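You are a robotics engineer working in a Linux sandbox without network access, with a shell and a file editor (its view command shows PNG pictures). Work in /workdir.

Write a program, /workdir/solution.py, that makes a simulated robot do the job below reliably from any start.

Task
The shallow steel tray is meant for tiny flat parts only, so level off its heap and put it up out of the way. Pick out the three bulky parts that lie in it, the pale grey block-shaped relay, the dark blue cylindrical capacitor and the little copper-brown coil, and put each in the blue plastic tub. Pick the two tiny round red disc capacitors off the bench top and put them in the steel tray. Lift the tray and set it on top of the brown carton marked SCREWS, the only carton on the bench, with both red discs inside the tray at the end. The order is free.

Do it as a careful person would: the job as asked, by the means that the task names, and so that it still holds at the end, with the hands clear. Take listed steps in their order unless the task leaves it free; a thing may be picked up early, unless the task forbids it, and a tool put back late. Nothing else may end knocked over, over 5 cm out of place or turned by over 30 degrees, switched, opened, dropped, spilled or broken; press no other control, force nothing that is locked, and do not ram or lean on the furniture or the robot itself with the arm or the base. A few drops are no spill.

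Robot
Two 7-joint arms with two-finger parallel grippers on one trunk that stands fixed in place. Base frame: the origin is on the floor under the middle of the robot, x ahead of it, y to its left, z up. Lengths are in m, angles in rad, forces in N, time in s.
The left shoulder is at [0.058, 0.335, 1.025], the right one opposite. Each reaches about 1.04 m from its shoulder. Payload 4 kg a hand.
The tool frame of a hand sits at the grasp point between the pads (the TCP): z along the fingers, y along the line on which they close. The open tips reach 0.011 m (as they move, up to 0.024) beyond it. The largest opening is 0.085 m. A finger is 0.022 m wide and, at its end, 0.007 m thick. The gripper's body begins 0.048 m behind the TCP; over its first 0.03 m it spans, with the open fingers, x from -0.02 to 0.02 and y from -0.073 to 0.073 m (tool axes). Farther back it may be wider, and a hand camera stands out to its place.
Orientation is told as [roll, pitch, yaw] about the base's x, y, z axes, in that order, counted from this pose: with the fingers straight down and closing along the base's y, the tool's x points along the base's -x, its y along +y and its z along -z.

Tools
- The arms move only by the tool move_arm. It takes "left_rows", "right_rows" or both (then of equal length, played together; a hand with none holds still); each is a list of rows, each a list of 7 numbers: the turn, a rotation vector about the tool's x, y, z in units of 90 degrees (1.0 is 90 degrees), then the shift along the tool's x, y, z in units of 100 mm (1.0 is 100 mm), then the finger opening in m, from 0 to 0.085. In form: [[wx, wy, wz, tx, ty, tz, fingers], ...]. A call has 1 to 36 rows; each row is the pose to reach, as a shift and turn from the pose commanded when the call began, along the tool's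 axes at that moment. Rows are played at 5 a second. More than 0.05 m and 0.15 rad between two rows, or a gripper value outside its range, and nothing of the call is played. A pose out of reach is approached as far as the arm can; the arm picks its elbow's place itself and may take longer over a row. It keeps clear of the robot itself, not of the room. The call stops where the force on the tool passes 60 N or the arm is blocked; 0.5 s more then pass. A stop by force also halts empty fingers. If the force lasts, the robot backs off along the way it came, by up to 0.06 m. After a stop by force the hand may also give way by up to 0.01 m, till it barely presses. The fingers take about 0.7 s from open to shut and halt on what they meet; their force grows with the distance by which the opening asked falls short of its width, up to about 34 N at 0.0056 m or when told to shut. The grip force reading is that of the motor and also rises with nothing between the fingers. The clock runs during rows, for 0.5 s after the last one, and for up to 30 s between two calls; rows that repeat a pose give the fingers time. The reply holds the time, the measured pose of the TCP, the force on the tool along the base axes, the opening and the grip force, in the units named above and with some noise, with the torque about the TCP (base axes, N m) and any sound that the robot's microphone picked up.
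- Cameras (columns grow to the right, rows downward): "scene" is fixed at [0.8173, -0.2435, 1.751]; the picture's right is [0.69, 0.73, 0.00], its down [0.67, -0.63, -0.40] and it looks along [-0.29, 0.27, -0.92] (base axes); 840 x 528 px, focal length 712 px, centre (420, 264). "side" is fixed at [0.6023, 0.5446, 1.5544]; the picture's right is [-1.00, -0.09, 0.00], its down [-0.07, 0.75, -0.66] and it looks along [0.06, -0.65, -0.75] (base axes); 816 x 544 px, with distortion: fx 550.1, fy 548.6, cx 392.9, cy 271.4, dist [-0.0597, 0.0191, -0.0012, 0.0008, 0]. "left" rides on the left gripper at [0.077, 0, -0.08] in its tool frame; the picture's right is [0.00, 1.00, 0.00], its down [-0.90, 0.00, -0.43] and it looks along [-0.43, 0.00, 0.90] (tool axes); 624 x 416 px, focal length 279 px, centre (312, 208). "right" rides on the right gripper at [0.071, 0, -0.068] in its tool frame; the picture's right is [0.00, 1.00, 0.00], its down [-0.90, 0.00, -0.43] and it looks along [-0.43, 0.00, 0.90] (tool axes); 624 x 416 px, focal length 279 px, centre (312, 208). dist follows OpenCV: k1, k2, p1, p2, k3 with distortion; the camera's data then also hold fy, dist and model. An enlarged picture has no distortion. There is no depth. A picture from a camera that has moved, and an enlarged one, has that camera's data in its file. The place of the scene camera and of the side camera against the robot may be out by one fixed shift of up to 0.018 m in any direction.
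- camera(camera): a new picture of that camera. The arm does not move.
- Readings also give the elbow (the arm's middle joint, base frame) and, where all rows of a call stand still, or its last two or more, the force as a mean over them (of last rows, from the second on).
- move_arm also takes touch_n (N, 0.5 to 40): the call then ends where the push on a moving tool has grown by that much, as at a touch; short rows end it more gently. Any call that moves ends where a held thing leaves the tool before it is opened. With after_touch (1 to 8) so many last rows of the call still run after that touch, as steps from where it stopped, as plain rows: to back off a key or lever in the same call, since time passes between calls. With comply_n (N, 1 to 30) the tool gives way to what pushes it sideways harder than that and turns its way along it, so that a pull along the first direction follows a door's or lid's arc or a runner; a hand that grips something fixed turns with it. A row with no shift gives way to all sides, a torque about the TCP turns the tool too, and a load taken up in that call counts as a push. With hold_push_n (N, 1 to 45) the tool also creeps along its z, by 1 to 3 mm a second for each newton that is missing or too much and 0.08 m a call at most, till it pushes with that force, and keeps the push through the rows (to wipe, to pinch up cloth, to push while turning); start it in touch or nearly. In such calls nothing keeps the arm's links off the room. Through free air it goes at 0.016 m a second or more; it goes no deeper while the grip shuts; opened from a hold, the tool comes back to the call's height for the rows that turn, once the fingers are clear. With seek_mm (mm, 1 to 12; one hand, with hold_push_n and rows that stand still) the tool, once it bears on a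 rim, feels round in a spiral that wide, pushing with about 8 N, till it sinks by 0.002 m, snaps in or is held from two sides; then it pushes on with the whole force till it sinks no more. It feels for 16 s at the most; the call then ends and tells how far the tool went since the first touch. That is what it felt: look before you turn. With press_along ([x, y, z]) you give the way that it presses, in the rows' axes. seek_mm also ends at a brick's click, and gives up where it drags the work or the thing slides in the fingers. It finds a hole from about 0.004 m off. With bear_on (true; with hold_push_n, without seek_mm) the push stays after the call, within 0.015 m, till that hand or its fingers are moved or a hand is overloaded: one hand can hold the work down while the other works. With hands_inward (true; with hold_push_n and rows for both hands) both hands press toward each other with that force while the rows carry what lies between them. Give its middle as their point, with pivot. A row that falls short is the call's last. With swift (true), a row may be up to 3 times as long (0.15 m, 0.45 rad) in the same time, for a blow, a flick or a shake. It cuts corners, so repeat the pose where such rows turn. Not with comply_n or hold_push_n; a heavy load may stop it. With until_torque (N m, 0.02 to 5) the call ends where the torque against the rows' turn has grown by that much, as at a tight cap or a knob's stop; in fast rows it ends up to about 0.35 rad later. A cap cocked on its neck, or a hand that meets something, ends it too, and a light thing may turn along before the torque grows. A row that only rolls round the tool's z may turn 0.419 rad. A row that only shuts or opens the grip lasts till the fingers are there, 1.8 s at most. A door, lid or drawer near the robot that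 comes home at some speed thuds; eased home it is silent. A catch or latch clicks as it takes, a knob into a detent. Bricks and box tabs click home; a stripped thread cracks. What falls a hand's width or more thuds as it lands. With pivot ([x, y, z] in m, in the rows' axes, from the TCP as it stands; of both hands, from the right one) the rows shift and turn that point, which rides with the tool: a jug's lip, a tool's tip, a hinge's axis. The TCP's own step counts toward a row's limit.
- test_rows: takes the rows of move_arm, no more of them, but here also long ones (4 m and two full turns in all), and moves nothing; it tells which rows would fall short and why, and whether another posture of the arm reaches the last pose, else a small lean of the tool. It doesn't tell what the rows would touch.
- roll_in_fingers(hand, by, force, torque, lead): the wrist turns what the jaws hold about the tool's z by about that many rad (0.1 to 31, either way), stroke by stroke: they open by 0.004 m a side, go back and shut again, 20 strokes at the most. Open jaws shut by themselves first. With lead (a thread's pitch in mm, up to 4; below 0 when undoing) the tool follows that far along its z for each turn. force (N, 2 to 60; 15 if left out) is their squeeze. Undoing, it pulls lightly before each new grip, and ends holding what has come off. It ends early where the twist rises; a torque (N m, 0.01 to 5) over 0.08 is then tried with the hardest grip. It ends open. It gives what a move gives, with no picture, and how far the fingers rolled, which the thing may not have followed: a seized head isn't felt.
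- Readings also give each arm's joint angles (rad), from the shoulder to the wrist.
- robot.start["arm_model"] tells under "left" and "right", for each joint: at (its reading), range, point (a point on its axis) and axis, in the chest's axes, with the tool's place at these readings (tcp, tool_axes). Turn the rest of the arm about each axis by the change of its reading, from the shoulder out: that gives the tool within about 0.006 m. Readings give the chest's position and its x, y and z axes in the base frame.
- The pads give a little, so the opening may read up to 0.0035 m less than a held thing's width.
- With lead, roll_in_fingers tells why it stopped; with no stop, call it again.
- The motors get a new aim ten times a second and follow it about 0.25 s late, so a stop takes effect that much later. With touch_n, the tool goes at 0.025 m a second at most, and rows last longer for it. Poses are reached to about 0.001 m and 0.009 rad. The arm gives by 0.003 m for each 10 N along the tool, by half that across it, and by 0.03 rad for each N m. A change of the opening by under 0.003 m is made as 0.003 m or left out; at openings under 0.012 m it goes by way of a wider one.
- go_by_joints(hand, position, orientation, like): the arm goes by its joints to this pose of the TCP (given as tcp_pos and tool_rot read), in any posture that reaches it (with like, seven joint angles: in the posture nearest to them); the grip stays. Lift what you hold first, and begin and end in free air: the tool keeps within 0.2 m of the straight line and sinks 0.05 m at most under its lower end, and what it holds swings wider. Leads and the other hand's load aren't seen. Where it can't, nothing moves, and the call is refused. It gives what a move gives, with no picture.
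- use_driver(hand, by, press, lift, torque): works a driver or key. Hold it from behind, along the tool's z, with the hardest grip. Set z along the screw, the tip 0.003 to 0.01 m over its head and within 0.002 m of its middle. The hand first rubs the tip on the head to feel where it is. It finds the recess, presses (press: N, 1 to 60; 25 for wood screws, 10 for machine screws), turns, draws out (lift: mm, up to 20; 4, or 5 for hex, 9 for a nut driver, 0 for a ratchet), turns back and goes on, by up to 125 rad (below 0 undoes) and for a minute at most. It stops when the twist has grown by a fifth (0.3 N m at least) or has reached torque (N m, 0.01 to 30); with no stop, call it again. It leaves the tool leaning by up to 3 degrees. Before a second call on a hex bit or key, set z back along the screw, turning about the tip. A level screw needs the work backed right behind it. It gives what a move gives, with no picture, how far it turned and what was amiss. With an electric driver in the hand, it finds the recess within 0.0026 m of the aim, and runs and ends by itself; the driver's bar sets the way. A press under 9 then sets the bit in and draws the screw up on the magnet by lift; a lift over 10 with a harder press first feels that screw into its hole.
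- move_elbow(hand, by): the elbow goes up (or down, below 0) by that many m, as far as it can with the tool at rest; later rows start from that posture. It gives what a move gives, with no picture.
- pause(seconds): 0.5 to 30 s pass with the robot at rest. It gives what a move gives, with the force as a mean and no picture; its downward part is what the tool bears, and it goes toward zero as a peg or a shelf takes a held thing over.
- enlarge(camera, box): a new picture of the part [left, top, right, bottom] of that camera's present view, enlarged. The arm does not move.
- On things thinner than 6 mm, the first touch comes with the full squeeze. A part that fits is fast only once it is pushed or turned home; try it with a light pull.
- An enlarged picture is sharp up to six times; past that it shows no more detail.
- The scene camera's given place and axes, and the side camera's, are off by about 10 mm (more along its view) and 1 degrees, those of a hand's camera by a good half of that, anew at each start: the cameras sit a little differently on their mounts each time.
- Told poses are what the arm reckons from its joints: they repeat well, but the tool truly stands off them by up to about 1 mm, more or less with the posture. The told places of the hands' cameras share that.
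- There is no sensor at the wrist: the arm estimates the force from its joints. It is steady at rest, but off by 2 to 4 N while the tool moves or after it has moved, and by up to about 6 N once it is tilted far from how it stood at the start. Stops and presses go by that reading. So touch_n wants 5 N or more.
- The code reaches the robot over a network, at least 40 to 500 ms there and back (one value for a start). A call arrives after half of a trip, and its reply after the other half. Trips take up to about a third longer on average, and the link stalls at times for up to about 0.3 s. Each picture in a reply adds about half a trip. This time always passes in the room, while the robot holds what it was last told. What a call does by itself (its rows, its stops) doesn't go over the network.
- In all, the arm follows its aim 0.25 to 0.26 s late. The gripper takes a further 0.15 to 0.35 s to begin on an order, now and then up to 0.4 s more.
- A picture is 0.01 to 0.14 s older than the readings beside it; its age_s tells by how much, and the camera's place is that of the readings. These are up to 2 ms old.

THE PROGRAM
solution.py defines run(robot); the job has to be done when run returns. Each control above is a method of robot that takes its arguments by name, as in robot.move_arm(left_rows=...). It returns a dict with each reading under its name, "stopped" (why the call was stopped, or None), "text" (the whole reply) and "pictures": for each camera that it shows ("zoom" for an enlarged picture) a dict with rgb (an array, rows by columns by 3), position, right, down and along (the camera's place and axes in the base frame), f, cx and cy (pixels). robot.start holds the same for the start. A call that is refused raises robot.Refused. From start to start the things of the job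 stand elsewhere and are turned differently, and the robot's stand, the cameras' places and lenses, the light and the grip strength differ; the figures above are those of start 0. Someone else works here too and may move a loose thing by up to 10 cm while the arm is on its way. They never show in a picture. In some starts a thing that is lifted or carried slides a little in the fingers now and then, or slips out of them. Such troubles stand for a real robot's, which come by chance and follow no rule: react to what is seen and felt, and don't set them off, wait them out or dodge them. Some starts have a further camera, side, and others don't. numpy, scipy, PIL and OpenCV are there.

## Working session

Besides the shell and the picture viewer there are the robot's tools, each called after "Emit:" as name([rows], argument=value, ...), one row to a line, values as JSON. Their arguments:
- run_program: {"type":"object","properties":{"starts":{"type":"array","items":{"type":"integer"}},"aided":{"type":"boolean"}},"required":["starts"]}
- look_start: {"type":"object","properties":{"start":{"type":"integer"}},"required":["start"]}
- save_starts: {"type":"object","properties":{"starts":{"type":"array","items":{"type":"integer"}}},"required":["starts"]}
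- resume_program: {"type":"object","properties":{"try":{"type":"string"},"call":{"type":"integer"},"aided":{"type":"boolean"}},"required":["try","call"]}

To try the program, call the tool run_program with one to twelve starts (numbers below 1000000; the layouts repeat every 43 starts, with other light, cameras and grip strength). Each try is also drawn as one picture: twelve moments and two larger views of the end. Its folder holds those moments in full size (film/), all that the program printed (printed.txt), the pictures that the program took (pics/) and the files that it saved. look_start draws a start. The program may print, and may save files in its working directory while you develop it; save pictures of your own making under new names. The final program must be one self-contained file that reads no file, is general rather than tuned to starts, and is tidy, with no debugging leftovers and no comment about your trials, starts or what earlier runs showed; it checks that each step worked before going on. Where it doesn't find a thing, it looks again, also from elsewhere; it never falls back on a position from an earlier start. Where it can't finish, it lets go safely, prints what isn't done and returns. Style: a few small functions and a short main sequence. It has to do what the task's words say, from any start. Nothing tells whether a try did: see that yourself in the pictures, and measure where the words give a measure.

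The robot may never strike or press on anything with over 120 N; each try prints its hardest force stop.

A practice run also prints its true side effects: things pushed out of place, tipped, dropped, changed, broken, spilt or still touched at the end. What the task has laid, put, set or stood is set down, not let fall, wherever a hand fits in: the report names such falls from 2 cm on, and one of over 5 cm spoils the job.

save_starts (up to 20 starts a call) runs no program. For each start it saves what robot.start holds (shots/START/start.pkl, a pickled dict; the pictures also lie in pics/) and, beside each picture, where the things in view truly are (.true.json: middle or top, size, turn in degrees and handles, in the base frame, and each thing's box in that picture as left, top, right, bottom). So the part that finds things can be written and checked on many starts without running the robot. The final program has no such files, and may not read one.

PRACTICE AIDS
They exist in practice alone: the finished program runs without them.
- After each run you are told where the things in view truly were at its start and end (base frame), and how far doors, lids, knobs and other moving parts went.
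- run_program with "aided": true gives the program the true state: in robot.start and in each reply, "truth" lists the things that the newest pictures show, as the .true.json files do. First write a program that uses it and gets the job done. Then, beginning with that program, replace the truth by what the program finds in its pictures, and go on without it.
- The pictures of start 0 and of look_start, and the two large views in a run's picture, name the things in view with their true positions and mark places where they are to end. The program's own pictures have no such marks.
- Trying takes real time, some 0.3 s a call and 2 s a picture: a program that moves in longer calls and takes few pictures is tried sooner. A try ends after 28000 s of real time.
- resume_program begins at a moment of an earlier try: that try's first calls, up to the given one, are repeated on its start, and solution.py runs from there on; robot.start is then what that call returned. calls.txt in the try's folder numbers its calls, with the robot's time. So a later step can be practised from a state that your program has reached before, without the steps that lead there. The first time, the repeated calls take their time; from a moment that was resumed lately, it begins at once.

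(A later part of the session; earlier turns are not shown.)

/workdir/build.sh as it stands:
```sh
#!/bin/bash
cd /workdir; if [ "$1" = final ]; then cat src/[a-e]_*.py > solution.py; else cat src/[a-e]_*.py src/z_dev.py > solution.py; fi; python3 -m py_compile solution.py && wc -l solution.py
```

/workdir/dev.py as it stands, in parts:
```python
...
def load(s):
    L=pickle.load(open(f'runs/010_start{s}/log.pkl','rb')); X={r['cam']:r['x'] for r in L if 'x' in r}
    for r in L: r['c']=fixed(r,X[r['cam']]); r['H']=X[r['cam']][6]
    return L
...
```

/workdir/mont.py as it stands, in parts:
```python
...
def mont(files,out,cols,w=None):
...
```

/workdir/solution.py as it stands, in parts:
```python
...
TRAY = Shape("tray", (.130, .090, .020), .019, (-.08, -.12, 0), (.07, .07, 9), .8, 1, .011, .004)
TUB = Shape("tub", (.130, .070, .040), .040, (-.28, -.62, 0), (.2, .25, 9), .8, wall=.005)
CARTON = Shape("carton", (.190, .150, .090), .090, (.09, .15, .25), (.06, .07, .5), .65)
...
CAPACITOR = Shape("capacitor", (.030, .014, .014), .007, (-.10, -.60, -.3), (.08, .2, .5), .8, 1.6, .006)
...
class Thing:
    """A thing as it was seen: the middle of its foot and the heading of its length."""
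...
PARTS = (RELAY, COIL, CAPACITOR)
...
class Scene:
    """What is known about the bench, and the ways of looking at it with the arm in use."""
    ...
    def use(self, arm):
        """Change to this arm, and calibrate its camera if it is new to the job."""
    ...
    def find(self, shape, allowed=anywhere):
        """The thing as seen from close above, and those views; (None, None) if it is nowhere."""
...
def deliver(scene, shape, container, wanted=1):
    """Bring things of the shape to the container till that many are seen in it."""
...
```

```bash
cd /workdir && cat src/z_dev.py; echo ------; cat x42.py; echo -----; ls runs/045_start1017 runs/045_start1017/pics | head -40; sed -n 85,175p runs/045_start1017/calls.txt | cut -c1-200
```

```text
# ======== development hooks
import pickle, time, traceback
_LOG={'views':[],'locate':[]}; _f=open('dev.txt','w'); _S={}
def _p(*a):
    print(*a,file=_f,flush=True)
NAMES={TRAY:'parts tray',TUB:'blue parts tub',CARTON:'spares box',RELAY:'relay',COIL:'choke coil',CAPACITOR:'capacitor',DISC:'disc capacitor'}
def _true(T,shape):
    o=[]
    for t in T:
        if t['name']==NAMES[shape] and (shape is not DISC or t['size'][0]>.0165):
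            a=np.radians(t['yaw']); k={COIL:.004,CAPACITOR:.004,DISC:-.004}.get(shape,0)
            o.append((np.array(t['centre'])+k*np.array([np.cos(a),np.sin(a),0]),a+(np.pi/2 if shape in(CARTON,RELAY) else 0)))
    return o
def _err(f,T):
    s='%s %.2f @(%.3f %.3f %.3f %.0f)'%(f.shape.name,f.score,*f.foot,np.degrees(f.yaw)); o=_true(T,f.shape)
    if o:
        c,a=min(o,key=lambda o:np.linalg.norm(o[0][:2]-f.foot[:2]))
        s+=' err(%.1f %.1f %.0f)'%(*(f.foot-c)[:2]*1000,np.degrees(wrap(f.yaw-a,np.pi)))
    return s
class _R:
    def __init__(s,r): s.r=r; s.start=r.start; s.Refused=r.Refused; s.n=0; s.t=0; s.truth=[]; s.j={}
    def __getattr__(s,k):
        def f(**kw):
            o=getattr(s.r,k)(**kw); s.n+=1; s.t=o.get('time_s',s.t); s.truth=o.get('truth',[])
            if k=='go_by_joints': _p('      !! BYJ',s.n,o['time_s'])
            if k=='move_arm':
                for h in('left','right'):
                    J=o[h+'_joint angles']; s.j[h]=max(s.j.get(h,0),abs(J[0]))
                    if h+'_rows' in kw and (abs(J[0])>1.9 or J[1]<0): _p('      JJ',s.n,h,J,o[h+'_tcp_pos'],o[h+'_tool_rot'])
                x=[l[:110] for l in o['text'].split('\n') if not l.startswith(('left_','right_','chest','time_s','left joints','right joints')) and 'changed by as much' not in l and l.strip()]
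                if x: _p('      !!',s.n,x)
            return o
        return f
_look=Arm.look
def _look2(self,*a,**k):
    v=_look(self,*a,**k); v.id=len(_LOG['views']); v.truth=_S['r'].truth; v.side=self.side
    _LOG['views'].append(dict(png=cv2.imencode('.png',v.rgb)[1],focal=v.focal,centre=v.centre,head=v.head,told=v.told,hidden=v.hidden,truth=v.truth,side=v.side,call=_S['r'].n)); return v
Arm.look=_look2
_locate=locate
def locate(views,shape,centre,radius,allowed=anywhere,sure=1.0):
    f=_locate(views,shape,centre,radius,allowed,-9); ok=f.score>sure*shape.least_score
    _LOG['locate'].append(([v.id for v in views],shape.name,centre,radius,sure,f.foot,f.yaw,f.score))
    _p('    v%d+%d r%.2f'%(views[0].id,len(views),radius),'  ' if ok else 'no',_err(f,[t for v in views for t in v.truth])); return f if ok else None
def _wrap(owner,name,fmt):
    g=getattr(owner,name) if owner else globals()[name]
    def f(*a,**k):
        t=time.process_time(); o=g(*a,**k); _p('[%d %.0fs]'%(_S['r'].n,_S['r'].t),name,fmt(o,*a,**k),'cpu %.1f'%(time.process_time()-t)); return o
    setattr(owner,name,f) if owner else globals().__setitem__(name,f)
def _ps(p):
    if p is None: return 'None'
    h,l,r=Rotation.from_matrix(p[:3,:3]*(1,-1,-1)).as_euler('ZYX',degrees=True); return '(%.3f %.3f %.3f) h%.0f l%.0f r%.0f'%(*p[:3,3],h,-l,r)
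_wrap(None,'fit_mount',lambda o,*a:o and (np.round(o[0]*1000,1).tolist(),len(o[1]),round(float(o[1][0,2]),4)))
_ch=cheapest
def cheapest(*a):
    o=_ch(*a); _S['c']=o[0]; _S['m']=min(_S.get('m',99),o[0]); return o
_wrap(None,'plan_pick',lambda o,*a:'%s cost %.2f %s w%.4f+%.4f spot %s'%(a[2].shape.name,_S.pop('m'),_ps(o[0]),o[1].width,o[1].slack,o[1].spot))
_wrap(None,'plan_put',lambda o,*a:'cost %.2f %s'%(_S.pop('m'),_ps(o)))
_wrap(None,'is_round',lambda o,*a:o or 'no')
_wrap(None,'lead_heading',lambda o,v,d:_err(replace(d,yaw=o),[t for w in v for t in w.truth]))
_wrap(Arm,'touch_down',lambda o,s,*a:'%.1f mm F%s'%(o*1000,s.reading[s.side+'_force']))
_wrap(Arm,'set_fingers',lambda o,s,w:'%.4f -> %.4f f%.0f'%(w,s.width,s.reading[s.side+'_grip_force']))
_wrap(None,'pick',lambda o,s,t,*a:t.shape.name+(' HELD %.4f'%s.arm.width if o else ' FAILED'))
_bf=best_fit
def best_fit(*a):
    o=_bf(*a); _S['bf']=_S.get('bf',[])[-1:]+[o.score]; return o
_wrap(None,'confirm',lambda o,arm,t:'%s %s %.2f %.2f'%(t.shape.name,'MOVED' if o is None else np.round((o.foot-t.foot)[:2]*1000,1),*_S['bf']))
_wrap(Arm,'survey',lambda o,*a:'')
_wrap(Scene,'count',lambda o,s,sh,c:'%s in %s: %d'%(sh.name,c.name,o))
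_wrap(None,'deliver',lambda o,s,sh,*a:'%s %s ========'%(sh.name,o))
_fl=Arm.forget_load
def _fl2(s):
    if s.load and not s.holds(s.load.grip): _p('      !! LOST',s.load.thing.shape.name,_S['r'].n,_ps(s.pose),s.width)
    _fl(s)
Arm.forget_load=_fl2
_ji=Scene.__init__
def _ji2(s,r): _ji(s,r); _S['job']=s
Scene.__init__=_ji2
_run=run
def run(robot):
    _S['r']=_R(robot); t=time.time()
    try: _run(_S['r'])
    except Exception: _p(traceback.format_exc()); print(traceback.format_exc())
    j=_S['job']; _LOG['cal']={a.side:(a.calibration,getattr(a,'bench',None)) for a in(j.left,j.right)}
    _p('real',round(time.time()-t),'pics',len(_LOG['views']),'j1',*_S['r'].j.values(),'MB',__import__('resource').getrusage(0).ru_maxrss//1024); pickle.dump(_LOG,open('log.pkl','wb'))
------
_run0=_run
def _run(robot):
    global PARTS
    now=robot.start; PARTS=()
    robot.start=pickle.load(open('/workdir/shots/361/start.pkl','rb'))
    _i=Scene.__init__
    def i2(s,r):
        _i(s,r)
        for a in (s.left,s.right): a.reading=now
        s.left.opening=s.left.width
    Scene.__init__=i2
    _run0(robot)
-----
runs/045_start1017:
calls.txt
film
film.png
pics
printed.txt
solution.py

runs/045_start1017/pics:
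000_left.json
000_left.png
000_right.json
000_right.png
000_scene.json
000_scene.png
000_side.json
000_side.png
004_right.json
004_right.png
007_right.json
007_right.png
009_right.json
009_right.png
012_right.json
012_right.png
014_right.json
014_right.png
017_right.json
017_right.png
020_right.json
020_right.png
022_right.json
022_right.png
024_right.json
024_right.png
027_right.json
027_right.png
029_right.json
029_right.png
031_right.json
85 141.1 s move_arm
86 142.3 s move_arm
87 142.3 s camera
88 144.2 s move_arm
89 144.3 s camera
90 146.2 s move_arm
91 146.2 s camera
92 149.2 s move_arm
93 149.3 s enlarge
94 151.2 s move_arm
95 151.2 s enlarge
96 153.1 s move_arm
97 153.2 s enlarge
98 155.2 s move_arm
99 158.7 s move_arm
100 160.2 s move_arm
101 160.2 s enlarge
102 163.1 s move_arm
103 165.7 s move_arm
104 166.9 s move_arm
105 169.1 s move_arm
106 170.9 s move_arm
107 173.2 s move_arm
108 174.2 s move_arm
109 177.6 s move_arm
110 178.8 s move_arm
111 178.9 s camera
112 180.7 s move_arm
113 180.8 s camera
114 182.6 s move_arm
115 182.7 s camera
116 185.5 s move_arm
117 185.6 s enlarge
118 187.5 s move_arm
119 187.6 s enlarge
120 189.5 s move_arm
121 189.6 s enlarge
122 191.5 s move_arm
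123 194.1 s move_arm
124 195.5 s move_arm
125 195.6 s enlarge
126 196.7 s move_arm
127 199.3 s move_arm
128 200.5 s move_arm
129 200.6 s enlarge
130 202.4 s move_arm
131 202.5 s enlarge
132 204.3 s move_arm
133 204.4 s enlarge
134 206.3 s move_arm
135 209.2 s move_arm
136 210.6 s move_arm
137 210.7 s enlarge
138 213.7 s move_arm
139 215.4 s move_arm
140 217.0 s move_arm
141 218.3 s move_arm
142 219.4 s move_arm
143 222.5 s move_arm
144 223.7 s move_arm
145 223.8 s enlarge
146 225.6 s move_arm
147 225.7 s enlarge
148 227.5 s move_arm
149 227.6 s enlarge
150 229.6 s move_arm
151 231.8 s move_arm
152 233.2 s move_arm
153 233.3 s enlarge
154 236.2 s move_arm
155 237.8 s move_arm
156 239.4 s move_arm
157 240.8 s move_arm
158 242.0 s move_arm
159 244.2 s move_arm
160 245.3 s move_arm
161 245.5 s enlarge
162 247.3 s move_arm
163 247.4 s enlarge
164 249.3 s move_arm
165 249.4 s enlarge
166 251.6 s move_arm
167 254.7 s move_arm
168 256.1 s move_arm
169 256.2 s enlarge
170 257.3 s move_arm
171 260.5 s move_arm
172 261.7 s move_arm
173 261.8 s enlarge
174 263.6 s move_arm
175 263.7 s enlarge
```

Emit:
save_starts(starts=[1017])

```text
shots/1017: start.pkl, pics/000_scene.true.json, pics/000_right.true.json, pics/000_left.true.json, pics/000_side.true.json
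```

```bash
cd /workdir && cat > x46.py <<'EOF'
_run0=_run
def _run(robot):
    global PARTS, work
    now=robot.start; PARTS=(CAPACITOR,)
    robot.start=pickle.load(open('/workdir/shots/1017/start.pkl','rb'))
    _i=Scene.__init__
    def i2(s,r):
        _i(s,r)
        for a in (s.left,s.right): a.reading=now
        s.right.opening=s.right.width; s.arm=s.right
    Scene.__init__=i2
    def work(scene,todo):
        scene.use(scene.right); [scene.find(shape) for shape in (CARTON, TUB, TRAY)]
        scene.known[CAPACITOR] = Thing(CAPACITOR, scene.known[TRAY].floor)
        deliver(scene,CAPACITOR,TUB)
    _run0(robot)
    print(' '*2500)
EOF
cat src/[a-e]_*.py src/z_dev.py x46.py > solution.py; python3 -m py_compile solution.py; cat mont.py
```

```text
import cv2, numpy as np, sys
def mont(files,out,cols,w=None):
    ims=[cv2.imread(f) if isinstance(f,str) else f for f in files]
    if w: ims=[cv2.resize(i,(w,int(i.shape[0]*w/i.shape[1])),interpolation=cv2.INTER_AREA if w<i.shape[1] else cv2.INTER_CUBIC) for i in ims]
    H=max(i.shape[0] for i in ims); W=max(i.shape[1] for i in ims)
    rows=(len(ims)+cols-1)//cols
    M=np.zeros((rows*H,cols*W,3),np.uint8)
    for k,i in enumerate(ims):
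        M[k//cols*H:k//cols*H+i.shape[0],k%cols*W:k%cols*W+i.shape[1]]=i
    cv2.imwrite(out,M)
if __name__=='__main__':
    mont(sys.argv[4:],sys.argv[1],int(sys.argv[2]),int(sys.argv[3]) or None)
```

Emit:
resume_program(try="045_start1017", call=115, aided=true)

```text
start 1017: the program ran to its end; ended at 183 s after 2 calls; force stops 0; side effects: none; picture: runs/047_start1017/film.png
truly, at the start (base frame, m): relay middle [0.72, 0.04, 0.775], turned -180.0 degrees; blue parts tub middle [0.6, -0.075, 0.78], turned -180.0 degrees; capacitor middle [0.642, 0.044, 0.771], turned -90.0 degrees; choke coil middle [0.684, 0.038, 0.77], turned -180.0 degrees; disc capacitor middle [0.78, 0.352, 0.762], turned -162.0 degrees; parts tray middle [0.68, 0.04, 0.77], turned 175.0 degrees; disc capacitor middle [0.717, 0.271, 0.762], turned 78.0 degrees; spares box middle [0.838, -0.24, 0.805], turned 115.0 degrees; iron rest middle [0.565, 0.17, 0.782], turned -92.0 degrees; far socket switch middle [0.523, 0.395, 0.798], turned to -10.0 degrees (shut -10.0, open 10.0); heat sink middle [0.574, 0.334, 0.775], turned -130.0 degrees; black plug adapter middle [0.514, 0.451, 0.812], turned -120.0 degrees; middle socket switch middle [0.545, 0.433, 0.798], turned to -10.0 degrees (shut -10.0, open 10.0); AV line tester middle [0.68, 0.2, 0.777], turned -176.0 degrees; tester switch middle [0.715, 0.212, 0.795], turned to -10.0 degrees (shut -10.0, open 10.0); extension board middle [0.528, 0.443, 0.778], turned -120.0 degrees
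truly, at the end (base frame, m): relay middle [0.627, -0.068, 0.775], turned -110.0 degrees; blue parts tub middle [0.602, -0.074, 0.78], turned 180.0 degrees; capacitor middle [0.63, 0.019, 0.776], turned -122.0 degrees; choke coil middle [0.565, -0.073, 0.77], turned -170.0 degrees; disc capacitor middle [0.78, 0.352, 0.762], turned -162.0 degrees; parts tray middle [0.681, 0.041, 0.77], turned 175.0 degrees; disc capacitor middle [0.717, 0.271, 0.762], turned 78.0 degrees; spares box middle [0.838, -0.24, 0.805], turned 115.0 degrees; black plug adapter middle [0.514, 0.451, 0.812], turned -120.0 degrees; orange iron plug middle [0.54, 0.484, 0.808], turned -120.0 degrees; middle socket switch middle [0.545, 0.433, 0.798], turned to -10.0 degrees (shut -10.0, open 10.0); far socket switch middle [0.523, 0.395, 0.798], turned to -10.0 degrees (shut -10.0, open 10.0); near socket switch middle [0.566, 0.469, 0.798], turned to -10.0 degrees (shut -10.0, open 10.0); extension board middle [0.528, 0.443, 0.778], turned -120.0 degrees; iron rest middle [0.565, 0.17, 0.782], turned -92.0 degrees; soldering iron middle [0.571, 0.4, 0.773], turned -123.0 degrees
truly, parts that move: far socket switch turns from -10 (shut) to 10 (open) degrees: -10 at the start, -10 to -10 on the way, -10 at the end; middle socket switch turns from -10 (shut) to 10 (open) degrees: -10 at the start, -10 to -10 on the way, -10 at the end; tester switch turns from -10 (shut) to 10 (open) degrees: -10 at the start, -10 to -10 on the way, -10 at the end; near socket switch turns from -10 (shut) to 10 (open) degrees: -10 at the start, -10 to -10 on the way, -10 at the end; sprung battery contact slides from 0 (shut) to 4 (open) mm: -0 at the start, -0 to -0 on the way, -0 at the end; black test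 button slides from 0 (shut) to 1 (open) mm: -0 at the start, -0 to -0 on the way, -0 at the end; mains switch turns from -10 (shut) to 10 (open) degrees: 10 at the start, 10 to 10 on the way, 10 at the end
```

```bash
cd /workdir && cat runs/047_start1017/dev.txt | tail -30; head -c 1500 runs/047_start1017/printed.txt
```

```text
real 0 pics 0 j1 MB 99
The robot refused a call: 0.0851 is not a number from 0 to 0.085
Not done: capacitor in the tub, both discs in the tray, tray on the carton
                                                                                                                                                                                                                                                                                                                                                                                                                                                                                                                                                                                                                                                                                                                                                                                                                                                                                                                                                                                                                                                                                                                                                                                                                                                                                                                                                                                                                
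```

```bash
cd /workdir && sed -i 's/s.right.opening=s.right.width; //' x46.py && cat src/[a-e]_*.py src/z_dev.py x46.py > solution.py; python3 -m py_compile solution.py
```

```text
(no output)
```

Emit:
resume_program(try="045_start1017", call=115, aided=true)

```text
start 1017: the program ran to its end; ended at 402 s after 151 calls; force stops 0; side effects: parts tray was dropped, not set down; parts tray was let fall 6 cm into its place; picture: runs/048_start1017/film.png
truly, at the start (base frame, m): relay middle [0.72, 0.04, 0.775], turned -180.0 degrees; blue parts tub middle [0.6, -0.075, 0.78], turned -180.0 degrees; capacitor middle [0.642, 0.044, 0.771], turned -90.0 degrees; choke coil middle [0.684, 0.038, 0.77], turned -180.0 degrees; disc capacitor middle [0.78, 0.352, 0.762], turned -162.0 degrees; parts tray middle [0.68, 0.04, 0.77], turned 175.0 degrees; disc capacitor middle [0.717, 0.271, 0.762], turned 78.0 degrees; spares box middle [0.838, -0.24, 0.805], turned 115.0 degrees; iron rest middle [0.565, 0.17, 0.782], turned -92.0 degrees; far socket switch middle [0.523, 0.395, 0.798], turned to -10.0 degrees (shut -10.0, open 10.0); heat sink middle [0.574, 0.334, 0.775], turned -130.0 degrees; black plug adapter middle [0.514, 0.451, 0.812], turned -120.0 degrees; middle socket switch middle [0.545, 0.433, 0.798], turned to -10.0 degrees (shut -10.0, open 10.0); AV line tester middle [0.68, 0.2, 0.777], turned -176.0 degrees; tester switch middle [0.715, 0.212, 0.795], turned to -10.0 degrees (shut -10.0, open 10.0); extension board middle [0.528, 0.443, 0.778], turned -120.0 degrees
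truly, at the end (base frame, m): relay middle [0.623, -0.089, 0.775], turned -92.0 degrees; blue parts tub middle [0.601, -0.103, 0.78], turned -163.0 degrees; capacitor middle [0.576, 0.024, 0.778], turned -2.0 degrees; choke coil middle [0.565, -0.112, 0.77], turned -152.0 degrees; disc capacitor middle [0.78, 0.352, 0.762], turned -162.0 degrees; parts tray middle [0.587, -0.029, 0.796], turned -94.0 degrees; disc capacitor middle [0.717, 0.271, 0.762], turned 78.0 degrees; spares box middle [0.838, -0.24, 0.805], turned 115.0 degrees; black plug adapter middle [0.514, 0.451, 0.812], turned -120.0 degrees; orange iron plug middle [0.54, 0.484, 0.808], turned -120.0 degrees; middle socket switch middle [0.545, 0.433, 0.798], turned to -10.0 degrees (shut -10.0, open 10.0); far socket switch middle [0.523, 0.395, 0.798], turned to -10.0 degrees (shut -10.0, open 10.0); near socket switch middle [0.566, 0.469, 0.798], turned to -10.0 degrees (shut -10.0, open 10.0); extension board middle [0.528, 0.443, 0.778], turned -120.0 degrees; soldering iron middle [0.571, 0.4, 0.773], turned -123.0 degrees; silver capacitor middle [0.629, 0.439, 0.767], turned -150.0 degrees
truly, parts that move: far socket switch turns from -10 (shut) to 10 (open) degrees: -10 at the start, -10 to -10 on the way, -10 at the end; middle socket switch turns from -10 (shut) to 10 (open) degrees: -10 at the start, -10 to -10 on the way, -10 at the end; tester switch turns from -10 (shut) to 10 (open) degrees: -10 at the start, -10 to -10 on the way, -10 at the end; near socket switch turns from -10 (shut) to 10 (open) degrees: -10 at the start, -10 to -10 on the way, -10 at the end; sprung battery contact slides from 0 (shut) to 4 (open) mm: -0 at the start, -0 to -0 on the way, -0 at the end; black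 test button slides from 0 (shut) to 1 (open) mm: -0 at the start, -0 to -0 on the way, -0 at the end; mains switch turns from -10 (shut) to 10 (open) degrees: 10 at the start, 10 to 10 on the way, 10 at the end
```

```bash
cd /workdir && cat runs/048_start1017/dev.txt | cut -c1-170
```

```text
[12 202s] survey  cpu 0.2
[12 202s] fit_mount ([0.7, 3.7, 2.6, 4.0, 1.2, -7.4], 2353, 0.7602) cpu 1.3
    v0+6 r0.42    carton 0.99 @(0.837 -0.238 0.760 25) err(-1.0 1.5 0)
    v6+3 r0.13    carton 1.09 @(0.838 -0.238 0.760 25) err(0.0 1.5 -0)
    v0+6 r0.42    tub 0.95 @(0.600 -0.073 0.760 0) err(-2.5 0.5 0)
    v9+3 r0.13    tub 1.34 @(0.602 -0.073 0.760 0) err(-0.5 0.5 0)
    v0+6 r0.42    tray 0.95 @(0.681 0.043 0.760 175) err(-0.0 1.5 0)
    v12+3 r0.13    tray 1.26 @(0.681 0.042 0.760 175) err(-0.0 1.0 0)
    v15+3 r0.10    capacitor 1.05 @(0.628 0.017 0.764 59) err(0.6 1.5 1)
    v15+3 r0.11    tray 1.27 @(0.680 0.042 0.760 175) err(-0.5 1.0 0)
    v15+3 r0.08 no relay 0.36 @(0.633 0.017 0.764 90) err(6.0 84.5 -70)
    v15+3 r0.08 no coil 0.51 @(0.738 0.003 0.764 49) err(176.6 76.9 39)
    v15+3 r0.08    capacitor 1.06 @(0.628 0.017 0.764 56) err(0.5 1.5 -2)
    v15+3 r0.08 no disc 0.59 @(0.738 -0.001 0.764 -180) err(22.1 -268.3 -78)
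    v15+3 r0.08 no disc 0.59 @(0.738 -0.001 0.764 -180) err(22.1 -268.3 -78)
[36 238s] plan_pick capacitor cost 10.01 (0.627 0.024 0.793) h-41 l20 r-10 w0.0330+0.0180 spot (0, 0) cpu 0.1
    v18+1 r0.02    capacitor 1.15 @(0.628 0.018 0.764 53) err(0.2 2.3 -5)
[40 245s] confirm capacitor [-0.4  0.8] 1.13 1.15 cpu 0.1
[42 251s] touch_down -1.5 mm F[1.5, -0.9, 2.9] cpu 0.0
[44 254s] set_fingers 0.0000 -> 0.0220 f32 cpu 0.0
[45 256s] pick capacitor HELD 0.0216 cpu 1.3
[45 256s] plan_put cost 0.43 (0.620 -0.075 0.797) h60 l20 r-20 cpu 0.3
[48 265s] confirm tub [0. 0.] 0.44 0.67 cpu 0.1
[50 269s] touch_down 41.7 mm F[1.6, -0.9, 2.8] cpu 0.0
      !! 51 ['stopped in row 3 (right hand): the held thing left the tool; the commanded pose is now the measured one']
      !! LOST capacitor 51 (0.600 -0.081 0.879) h60 l20 r-19 0.0211
    v20+3 r0.13    tub 0.93 @(0.598 -0.101 0.760 18) err(0.0 0.5 0)
    v20+3 r0.08 no relay 0.41 @(0.659 -0.109 0.765 120) err(39.5 -21.0 -58)
    v20+3 r0.08    coil 0.98 @(0.558 -0.113 0.765 31) err(-1.5 0.5 3)
    v20+3 r0.08 no capacitor 0.54 @(0.636 -0.065 0.765 80) err(33.8 6.7 -53)
[58 276s] count capacitor in tub: 0 cpu 0.8
    v23+3 r0.13    tub 1.07 @(0.598 -0.102 0.760 18) err(-0.5 0.0 0)
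    v23+3 r0.08 no relay 0.55 @(0.620 -0.087 0.765 -4) err(0.0 0.5 -2)
    v23+3 r0.08    coil 1.07 @(0.559 -0.114 0.765 26) err(-0.7 0.3 -2)
    v23+3 r0.08 no capacitor 0.56 @(0.636 -0.063 0.765 86) err(58.2 -86.9 89)
[64 283s] count capacitor in tub: 0 cpu 0.9
    v26+3 r0.10 no capacitor 0.47 @(0.670 -0.104 0.765 97) err(92.1 -127.4 -80)
    v0+6 r0.42    capacitor 0.58 @(0.629 0.023 0.760 46) err(0.8 7.1 -12)
    v29+3 r0.10    capacitor 0.94 @(0.574 0.025 0.764 -1) err(-4.2 1.6 2)
    v0+6 r0.01 no capacitor 0.19 @(0.572 0.021 0.764 4) err(-55.6 5.5 -54)
    v29+3 r0.11 no tray 0.60 @(0.596 -0.032 0.760 169) err(13.0 -2.5 84)
[76 296s] plan_pick capacitor cost 10.58 (0.568 0.030 0.789) h-1 l17 r-10 w0.0145+0.0100 spot (0, 0) cpu 0.1
    v32+1 r0.02    capacitor 0.94 @(0.574 0.022 0.760 -7) err(-3.8 -1.9 -4)
[80 303s] confirm capacitor [ 0.4 -3.5] 1.06 0.94 cpu 0.1
[82 307s] touch_down 8.0 mm F[1.1, -1.2, 2.8] cpu 0.0
[83 309s] set_fingers 0.0245 -> 0.0244 f0 cpu 0.0
[84 310s] pick capacitor FAILED cpu 1.3
    v33+3 r0.10    capacitor 0.84 @(0.579 0.026 0.760 -1) err(-0.5 2.4 2)
    v0+6 r0.01 no capacitor 0.16 @(0.575 0.024 0.760 1) err(-52.5 8.2 -57)
    v33+3 r0.11 no tray 0.62 @(0.601 -0.030 0.760 173) err(17.5 -1.0 88)
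[92 319s] plan_pick capacitor cost 8.54 (0.584 0.023 0.788) h-11 l-25 r5 w0.0145+0.0100 spot (0, 0) cpu 0.1
    v36+1 r0.02    capacitor 0.97 @(0.558 0.032 0.760 -1) err(-20.7 8.2 2)
[96 326s] confirm capacitor MOVED 0.97 0.97 cpu 0.1
[96 326s] pick capacitor FAILED cpu 1.2
    v37+3 r0.10    capacitor 0.88 @(0.579 0.026 0.760 -1) err(-0.5 2.4 2)
    v0+6 r0.01 no capacitor 0.16 @(0.575 0.024 0.760 1) err(-52.5 8.2 -57)
    v37+3 r0.11 no tray 0.58 @(0.588 -0.022 0.760 90) err(4.5 7.0 5)
[104 335s] plan_pick capacitor cost 11.21 (0.575 0.024 0.787) h-1 l10 r5 w0.0145+0.0100 spot (0, 0) cpu 0.2
    v40+1 r0.02    capacitor 0.97 @(0.572 0.027 0.760 -1) err(-6.7 3.2 2)
[108 342s] confirm capacitor MOVED 1.00 0.97 cpu 0.1
[108 342s] pick capacitor FAILED cpu 1.5
    v41+3 r0.10    capacitor 0.84 @(0.579 0.026 0.760 -1) err(-0.5 2.4 2)
    v0+6 r0.01 no capacitor 0.16 @(0.575 0.024 0.760 1) err(-52.5 8.2 -57)
    v41+3 r0.11 no tray 0.62 @(0.601 -0.030 0.760 173) err(17.5 -1.0 88)
[116 350s] plan_pick capacitor cost 11.50 (0.577 0.030 0.788) h-6 l5 r-10 w0.0145+0.0100 spot (0, 0) cpu 0.2
    v44+1 r0.02    capacitor 0.99 @(0.570 0.023 0.760 -4) err(-9.1 -0.7 -1)
[120 357s] confirm capacitor MOVED 1.05 0.99 cpu 0.1
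[120 357s] pick capacitor FAILED cpu 1.5
    v45+3 r0.10    capacitor 0.81 @(0.579 0.026 0.760 -4) err(-0.5 2.4 -1)
    v0+6 r0.01 no capacitor 0.16 @(0.575 0.024 0.760 1) err(-52.5 8.2 -57)
    v45+3 r0.11 no tray 0.58 @(0.588 -0.021 0.760 90) err(4.5 7.5 5)
[128 366s] plan_pick capacitor cost 12.53 (0.571 0.029 0.787) h-4 l35 r-5 w0.0145+0.0100 spot (0, 0) cpu 0.2
    v48+1 r0.02    capacitor 0.96 @(0.579 0.024 0.760 -4) err(0.3 0.0 -1)
[132 373s] confirm capacitor [ 0.8 -2.3] 1.05 0.96 cpu 0.1
[134 377s] touch_down 11.4 mm F[2.0, -0.3, 2.6] cpu 0.0
[135 379s] set_fingers 0.0245 -> 0.0249 f0 cpu 0.0
[136 380s] pick capacitor FAILED cpu 1.5
    v49+3 r0.10    capacitor 0.83 @(0.580 0.025 0.760 -1) err(0.4 1.5 1)
    v0+6 r0.01 no capacitor 0.16 @(0.575 0.024 0.760 1) err(-52.5 8.2 -57)
    v49+3 r0.11 no tray 0.61 @(0.588 -0.021 0.760 88) err(1.5 7.5 2)
[144 389s] plan_pick capacitor cost 11.36 (0.585 0.028 0.787) h4 l-12 r-5 w0.0145+0.0100 spot (0, 0) cpu 0.1
    v52+1 r0.02    capacitor 0.98 @(0.564 0.022 0.760 -1) err(-16.3 -1.6 1)
[148 396s] confirm capacitor MOVED 1.08 0.98 cpu 0.1
[148 396s] pick capacitor FAILED cpu 1.3
[148 396s] deliver capacitor False ======== cpu 14.6
real 213 pics 53 j1 0.19 1.309 MB 373
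```

View /workdir/runs/048_start1017/film.png

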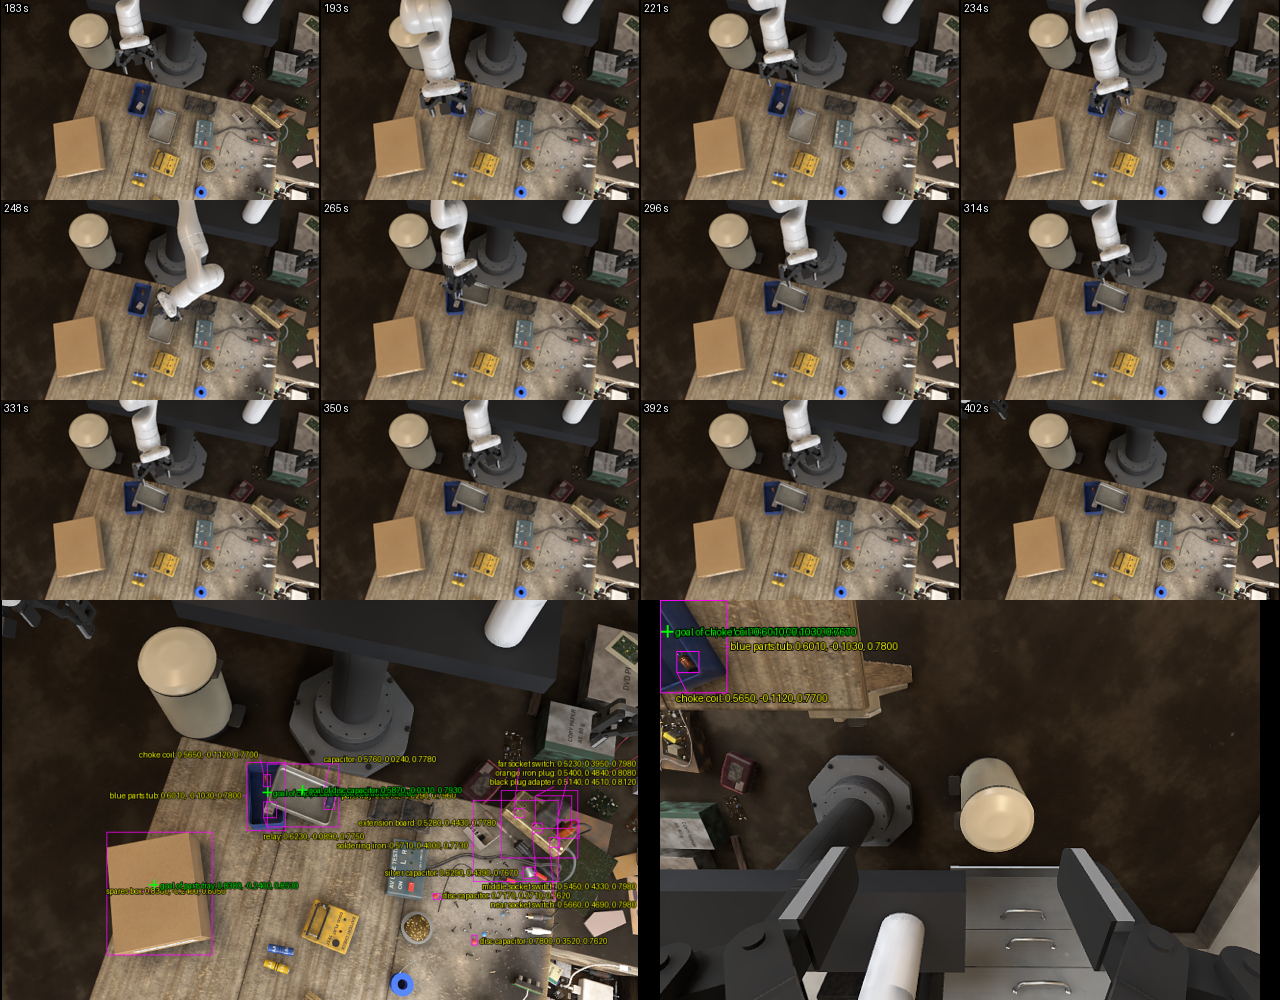

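```bash
cd /workdir && cat lg.py | head -30; python3 - <<'EOF'
import pickle,cv2,numpy as np
from mont import mont
L=pickle.load(open('runs/048_start1017/log.pkl','rb'))
ims=[cv2.imdecode(L['views'][i]['png'],1)[...,::-1] for i in (15,17,18)]
mont([np.ascontiguousarray(i) for i in ims],'m1.png',3,520)
for t in L['views'][15]['truth']:
    if t['name'] in('capacitor','parts tray'): print(t)
EOF
```

```text
import pickle,time,warnings,sys,glob
warnings.simplefilter('ignore')
exec(''.join(open(f).read() for f in sorted(glob.glob('/workdir/src/[a-e]_*.py'))))
_d=open('/workdir/src/z_dev.py').read(); exec(_d[_d.index('NAMES='):_d.index('class _R')])
from mont import mont
np.set_printoptions(precision=3,suppress=True,linewidth=200)
SH={s.name:s for s in NAMES}
class Log:
    def __init__(s,run):
        s.d=pickle.load(open(f'/workdir/runs/{run}/log.pkl','rb')); s.n=len(s.d['views'])
    def __getitem__(s,i):
        if not isinstance(i,int): return [s[k] for k in (range(*i.indices(s.n)) if isinstance(i,slice) else i)]
        r=s.d['views'][i]; v=View.__new__(View); v.__dict__.update(r); v.rgb=cv2.imdecode(r['png'],1); v.camera=v.told; v.id=i
        c=s.d['cal'][v.side][0]; return v.develop(*c) if c else v
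def pic(v):
    im=np.ascontiguousarray(np.uint8(v.rgb*(1-.3*np.isnan(v.tone)))[...,::-1]); cv2.putText(im,str(v.id),(5,25),0,.8,(0,255,255),2); return im
if __name__=='__main__':
    L=Log(sys.argv[1]); ids=[int(x) for x in sys.argv[2:]]; mont([pic(L[i]) for i in ids],'/tmp/m.png',3 if len(ids)<7 else 4,624 if len(ids)<7 else 470)
{'name': 'capacitor', 'centre': [0.63, 0.019, 0.776], 'size': [0.038, 0.014, 0.015], 'yaw': -122.0, 'tilt': 120, 'foot_top_z': [0.757, 0.796]}
{'name': 'parts tray', 'centre': [0.681, 0.041, 0.77], 'size': [0.13, 0.09, 0.02], 'yaw': 175.0, 'tilt': 0, 'foot_top_z': [0.76, 0.78]}
```

View /workdir/m1.png

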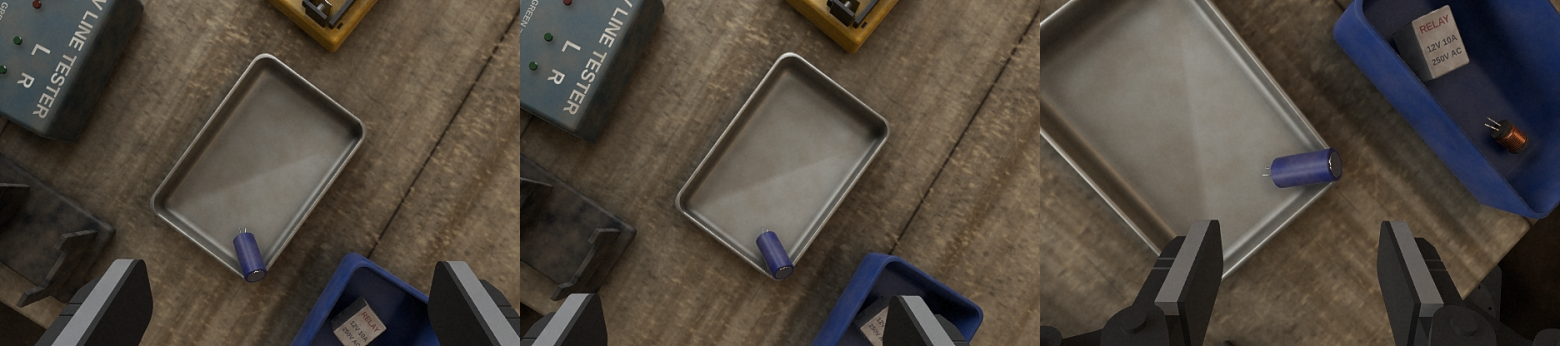

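```bash
cd /workdir && ls -d runs/0{25,27,32,33,44}_* | wc -l; grep -H "LOST" runs/0{18,21,25,27,32,33,44}_*/dev.txt | grep -v "LOST disc" | cut -c1-140; echo; grep -h "plan_pick \(relay\|coil\|capacitor\)" runs/0{25,27,32,33,44}_*/dev.txt | awk '{print $4, int($6*2)/2}' | sort | uniq -c
```

```text
51
runs/018_start26/dev.txt:      !! LOST tray 213 (0.765 -0.114 0.926) h-2 l25 r0 0.0
runs/018_start27/dev.txt:      !! LOST tray 363 (0.672 -0.104 0.883) h-5 l18 r0 0.0
runs/021_start72/dev.txt:      !! LOST relay 47 (0.698 -0.236 0.909) h49 l16 r1 0.0
runs/021_start72/dev.txt:      !! LOST capacitor 132 (0.634 -0.240 0.907) h-28 l22 r4 0.0
runs/021_start84/dev.txt:      !! LOST tray 235 (0.730 0.081 0.807) h-5 l17 r0 0.0
runs/025_start26/dev.txt:      !! LOST tray 212 (0.739 0.028 0.808) h-6 l25 r0 0.0
runs/027_start349/dev.txt:      !! LOST capacitor 107 (0.648 -0.017 0.850) h95 l14 r10 0.0
runs/033_start691/dev.txt:      !! LOST tray 247 (0.679 0.031 0.902) h-3 l17 r0 0.0
runs/033_start712/dev.txt:      !! LOST tray 211 (0.667 -0.018 0.873) h-5 l18 r-0 0.0
runs/033_start723/dev.txt:      !! LOST coil 76 (0.729 -0.062 0.807) h-1 l17 r0 0.0

      5 capacitor 0
     48 capacitor 0.5
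      4 capacitor 1
     51 coil 0
      1 coil 0.5
      1 coil 1
      1 coil 1.5
     51 relay 0
```

```bash
cd /workdir && cat x40.py | head -50; cat dl.sh sm.sh; du -sh runs; df -h /workdir | tail -1
```

```text
def _run(robot):
    scene=_setup(robot,1001); arm=scene.left; rng=np.random.default_rng(1); f=open('lab.txt','w')
    def see():
        arm.look(); o=[t for t in _true(robot.truth,DISC) if t[0][1]>.045]
        return o[0] if o else None
    home=np.array([.655,.078,.76]); arm.travel(arm.viewpoint(home,.2),.06); c,a=see()
    for n in range(40):
        press=rng.choice([.0008,.0015,.0025]); back=rng.choice([.002,.004,.007]); lean=rng.choice([-.12,0,0,.12])
        d=home+(rng.uniform(-.025,.025),0,0)-c
        h=np.arctan2(d[1],d[0]) if np.hypot(*d[:2])>.012 else rng.choice([0,np.pi])+rng.uniform(-.3,.3)
        u=np.array([np.cos(h),np.sin(h),0]); flip=abs(wrap(h))>1.9
        p=frame(np.r_[c[:2],arm.bench+.0045]+(HALF_PAD-back)*u,attitude(h+np.pi*flip,lean*(1-2*flip))); p=backed(p,tip(0))
        arm.travel(backed(p,.04),.06,0.0); T=arm.touch_down(p); q=shifted(arm.pose,-press*UP)
        arm.go(q,shifted(q,.025*u),shifted(q,.025*u+.006*UP),step=.004); arm.go(shifted(arm.pose,.06*UP))
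        arm.travel(arm.viewpoint(c+.012*u,.2),.06); s=see()
        if s is None: print('lost',file=f,flush=True); break
        m=s[0]-c
        print(n,'press %.1f back %.0f lean %.2f rel %4.0f T %.1f -> along %.0f side %.0f turn %.0f z %.3f'%(press*1e3,back*1e3,lean,np.degrees(wrap(h-a)),T*1e3,m@u*1e3,np.cross(u,m)[2]*1e3,np.degrees(wrap(s[1]-a)),s[0][2]),file=f,flush=True)
        c,a=s
    print(' '*2500)
#!/bin/bash
# disc log of a run
awk '/deliver capacitor/{f=1} f' /workdir/runs/$1/dev.txt | grep -E 'lead_heading|plan_pick disc|touch_down|set_fingers 0.00[0-9]|set_fingers 0.0120|LOST|pick disc|confirm disc|!! [0-9]+ ..(left|right)' | sed -E 's/ cpu .*//; s/^\[([0-9]+) [0-9]+s\]/\1/; s/lead_heading disc //; s/[0-9]+ plan_pick disc cost/|/; s/[0-9]+ touch_down/| T/; s/[0-9]+ set_fingers/|/; s/[0-9]+ confirm disc (.*) [0-9.]+ [0-9.]+/| \1/; s/[0-9]+ pick disc/|/; s/ +!! LOST disc [0-9]+ .*\) .* /| LOST /; s/ r-?0 / /; s/ mm F\[.*, .*, (.*)\]/ F\1/; s/0\.0/./g; s/ 0\.76[0-9]//; s/ 0\.759//; s/spot \((.*), 0\)/s\1/' | awk '/@/{printf "\n"} {printf "%s ",$0} END{print ""}' | cut -c1-230
#!/bin/bash
# summary of runs: ./sm.sh 013 014 ...
for r in "$@"; do for d in /workdir/runs/${r}_*; do echo "== $(basename $d) $(tail -1 $d/dev.txt) $(tail -1 $d/printed.txt)"; grep -E 'FAILED|MOVED|!!|False|Traceback|Error|None' $d/dev.txt | cut -c1-140; done; done
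11G	runs
/dev/vda        252G   13G   69G  16% /
```

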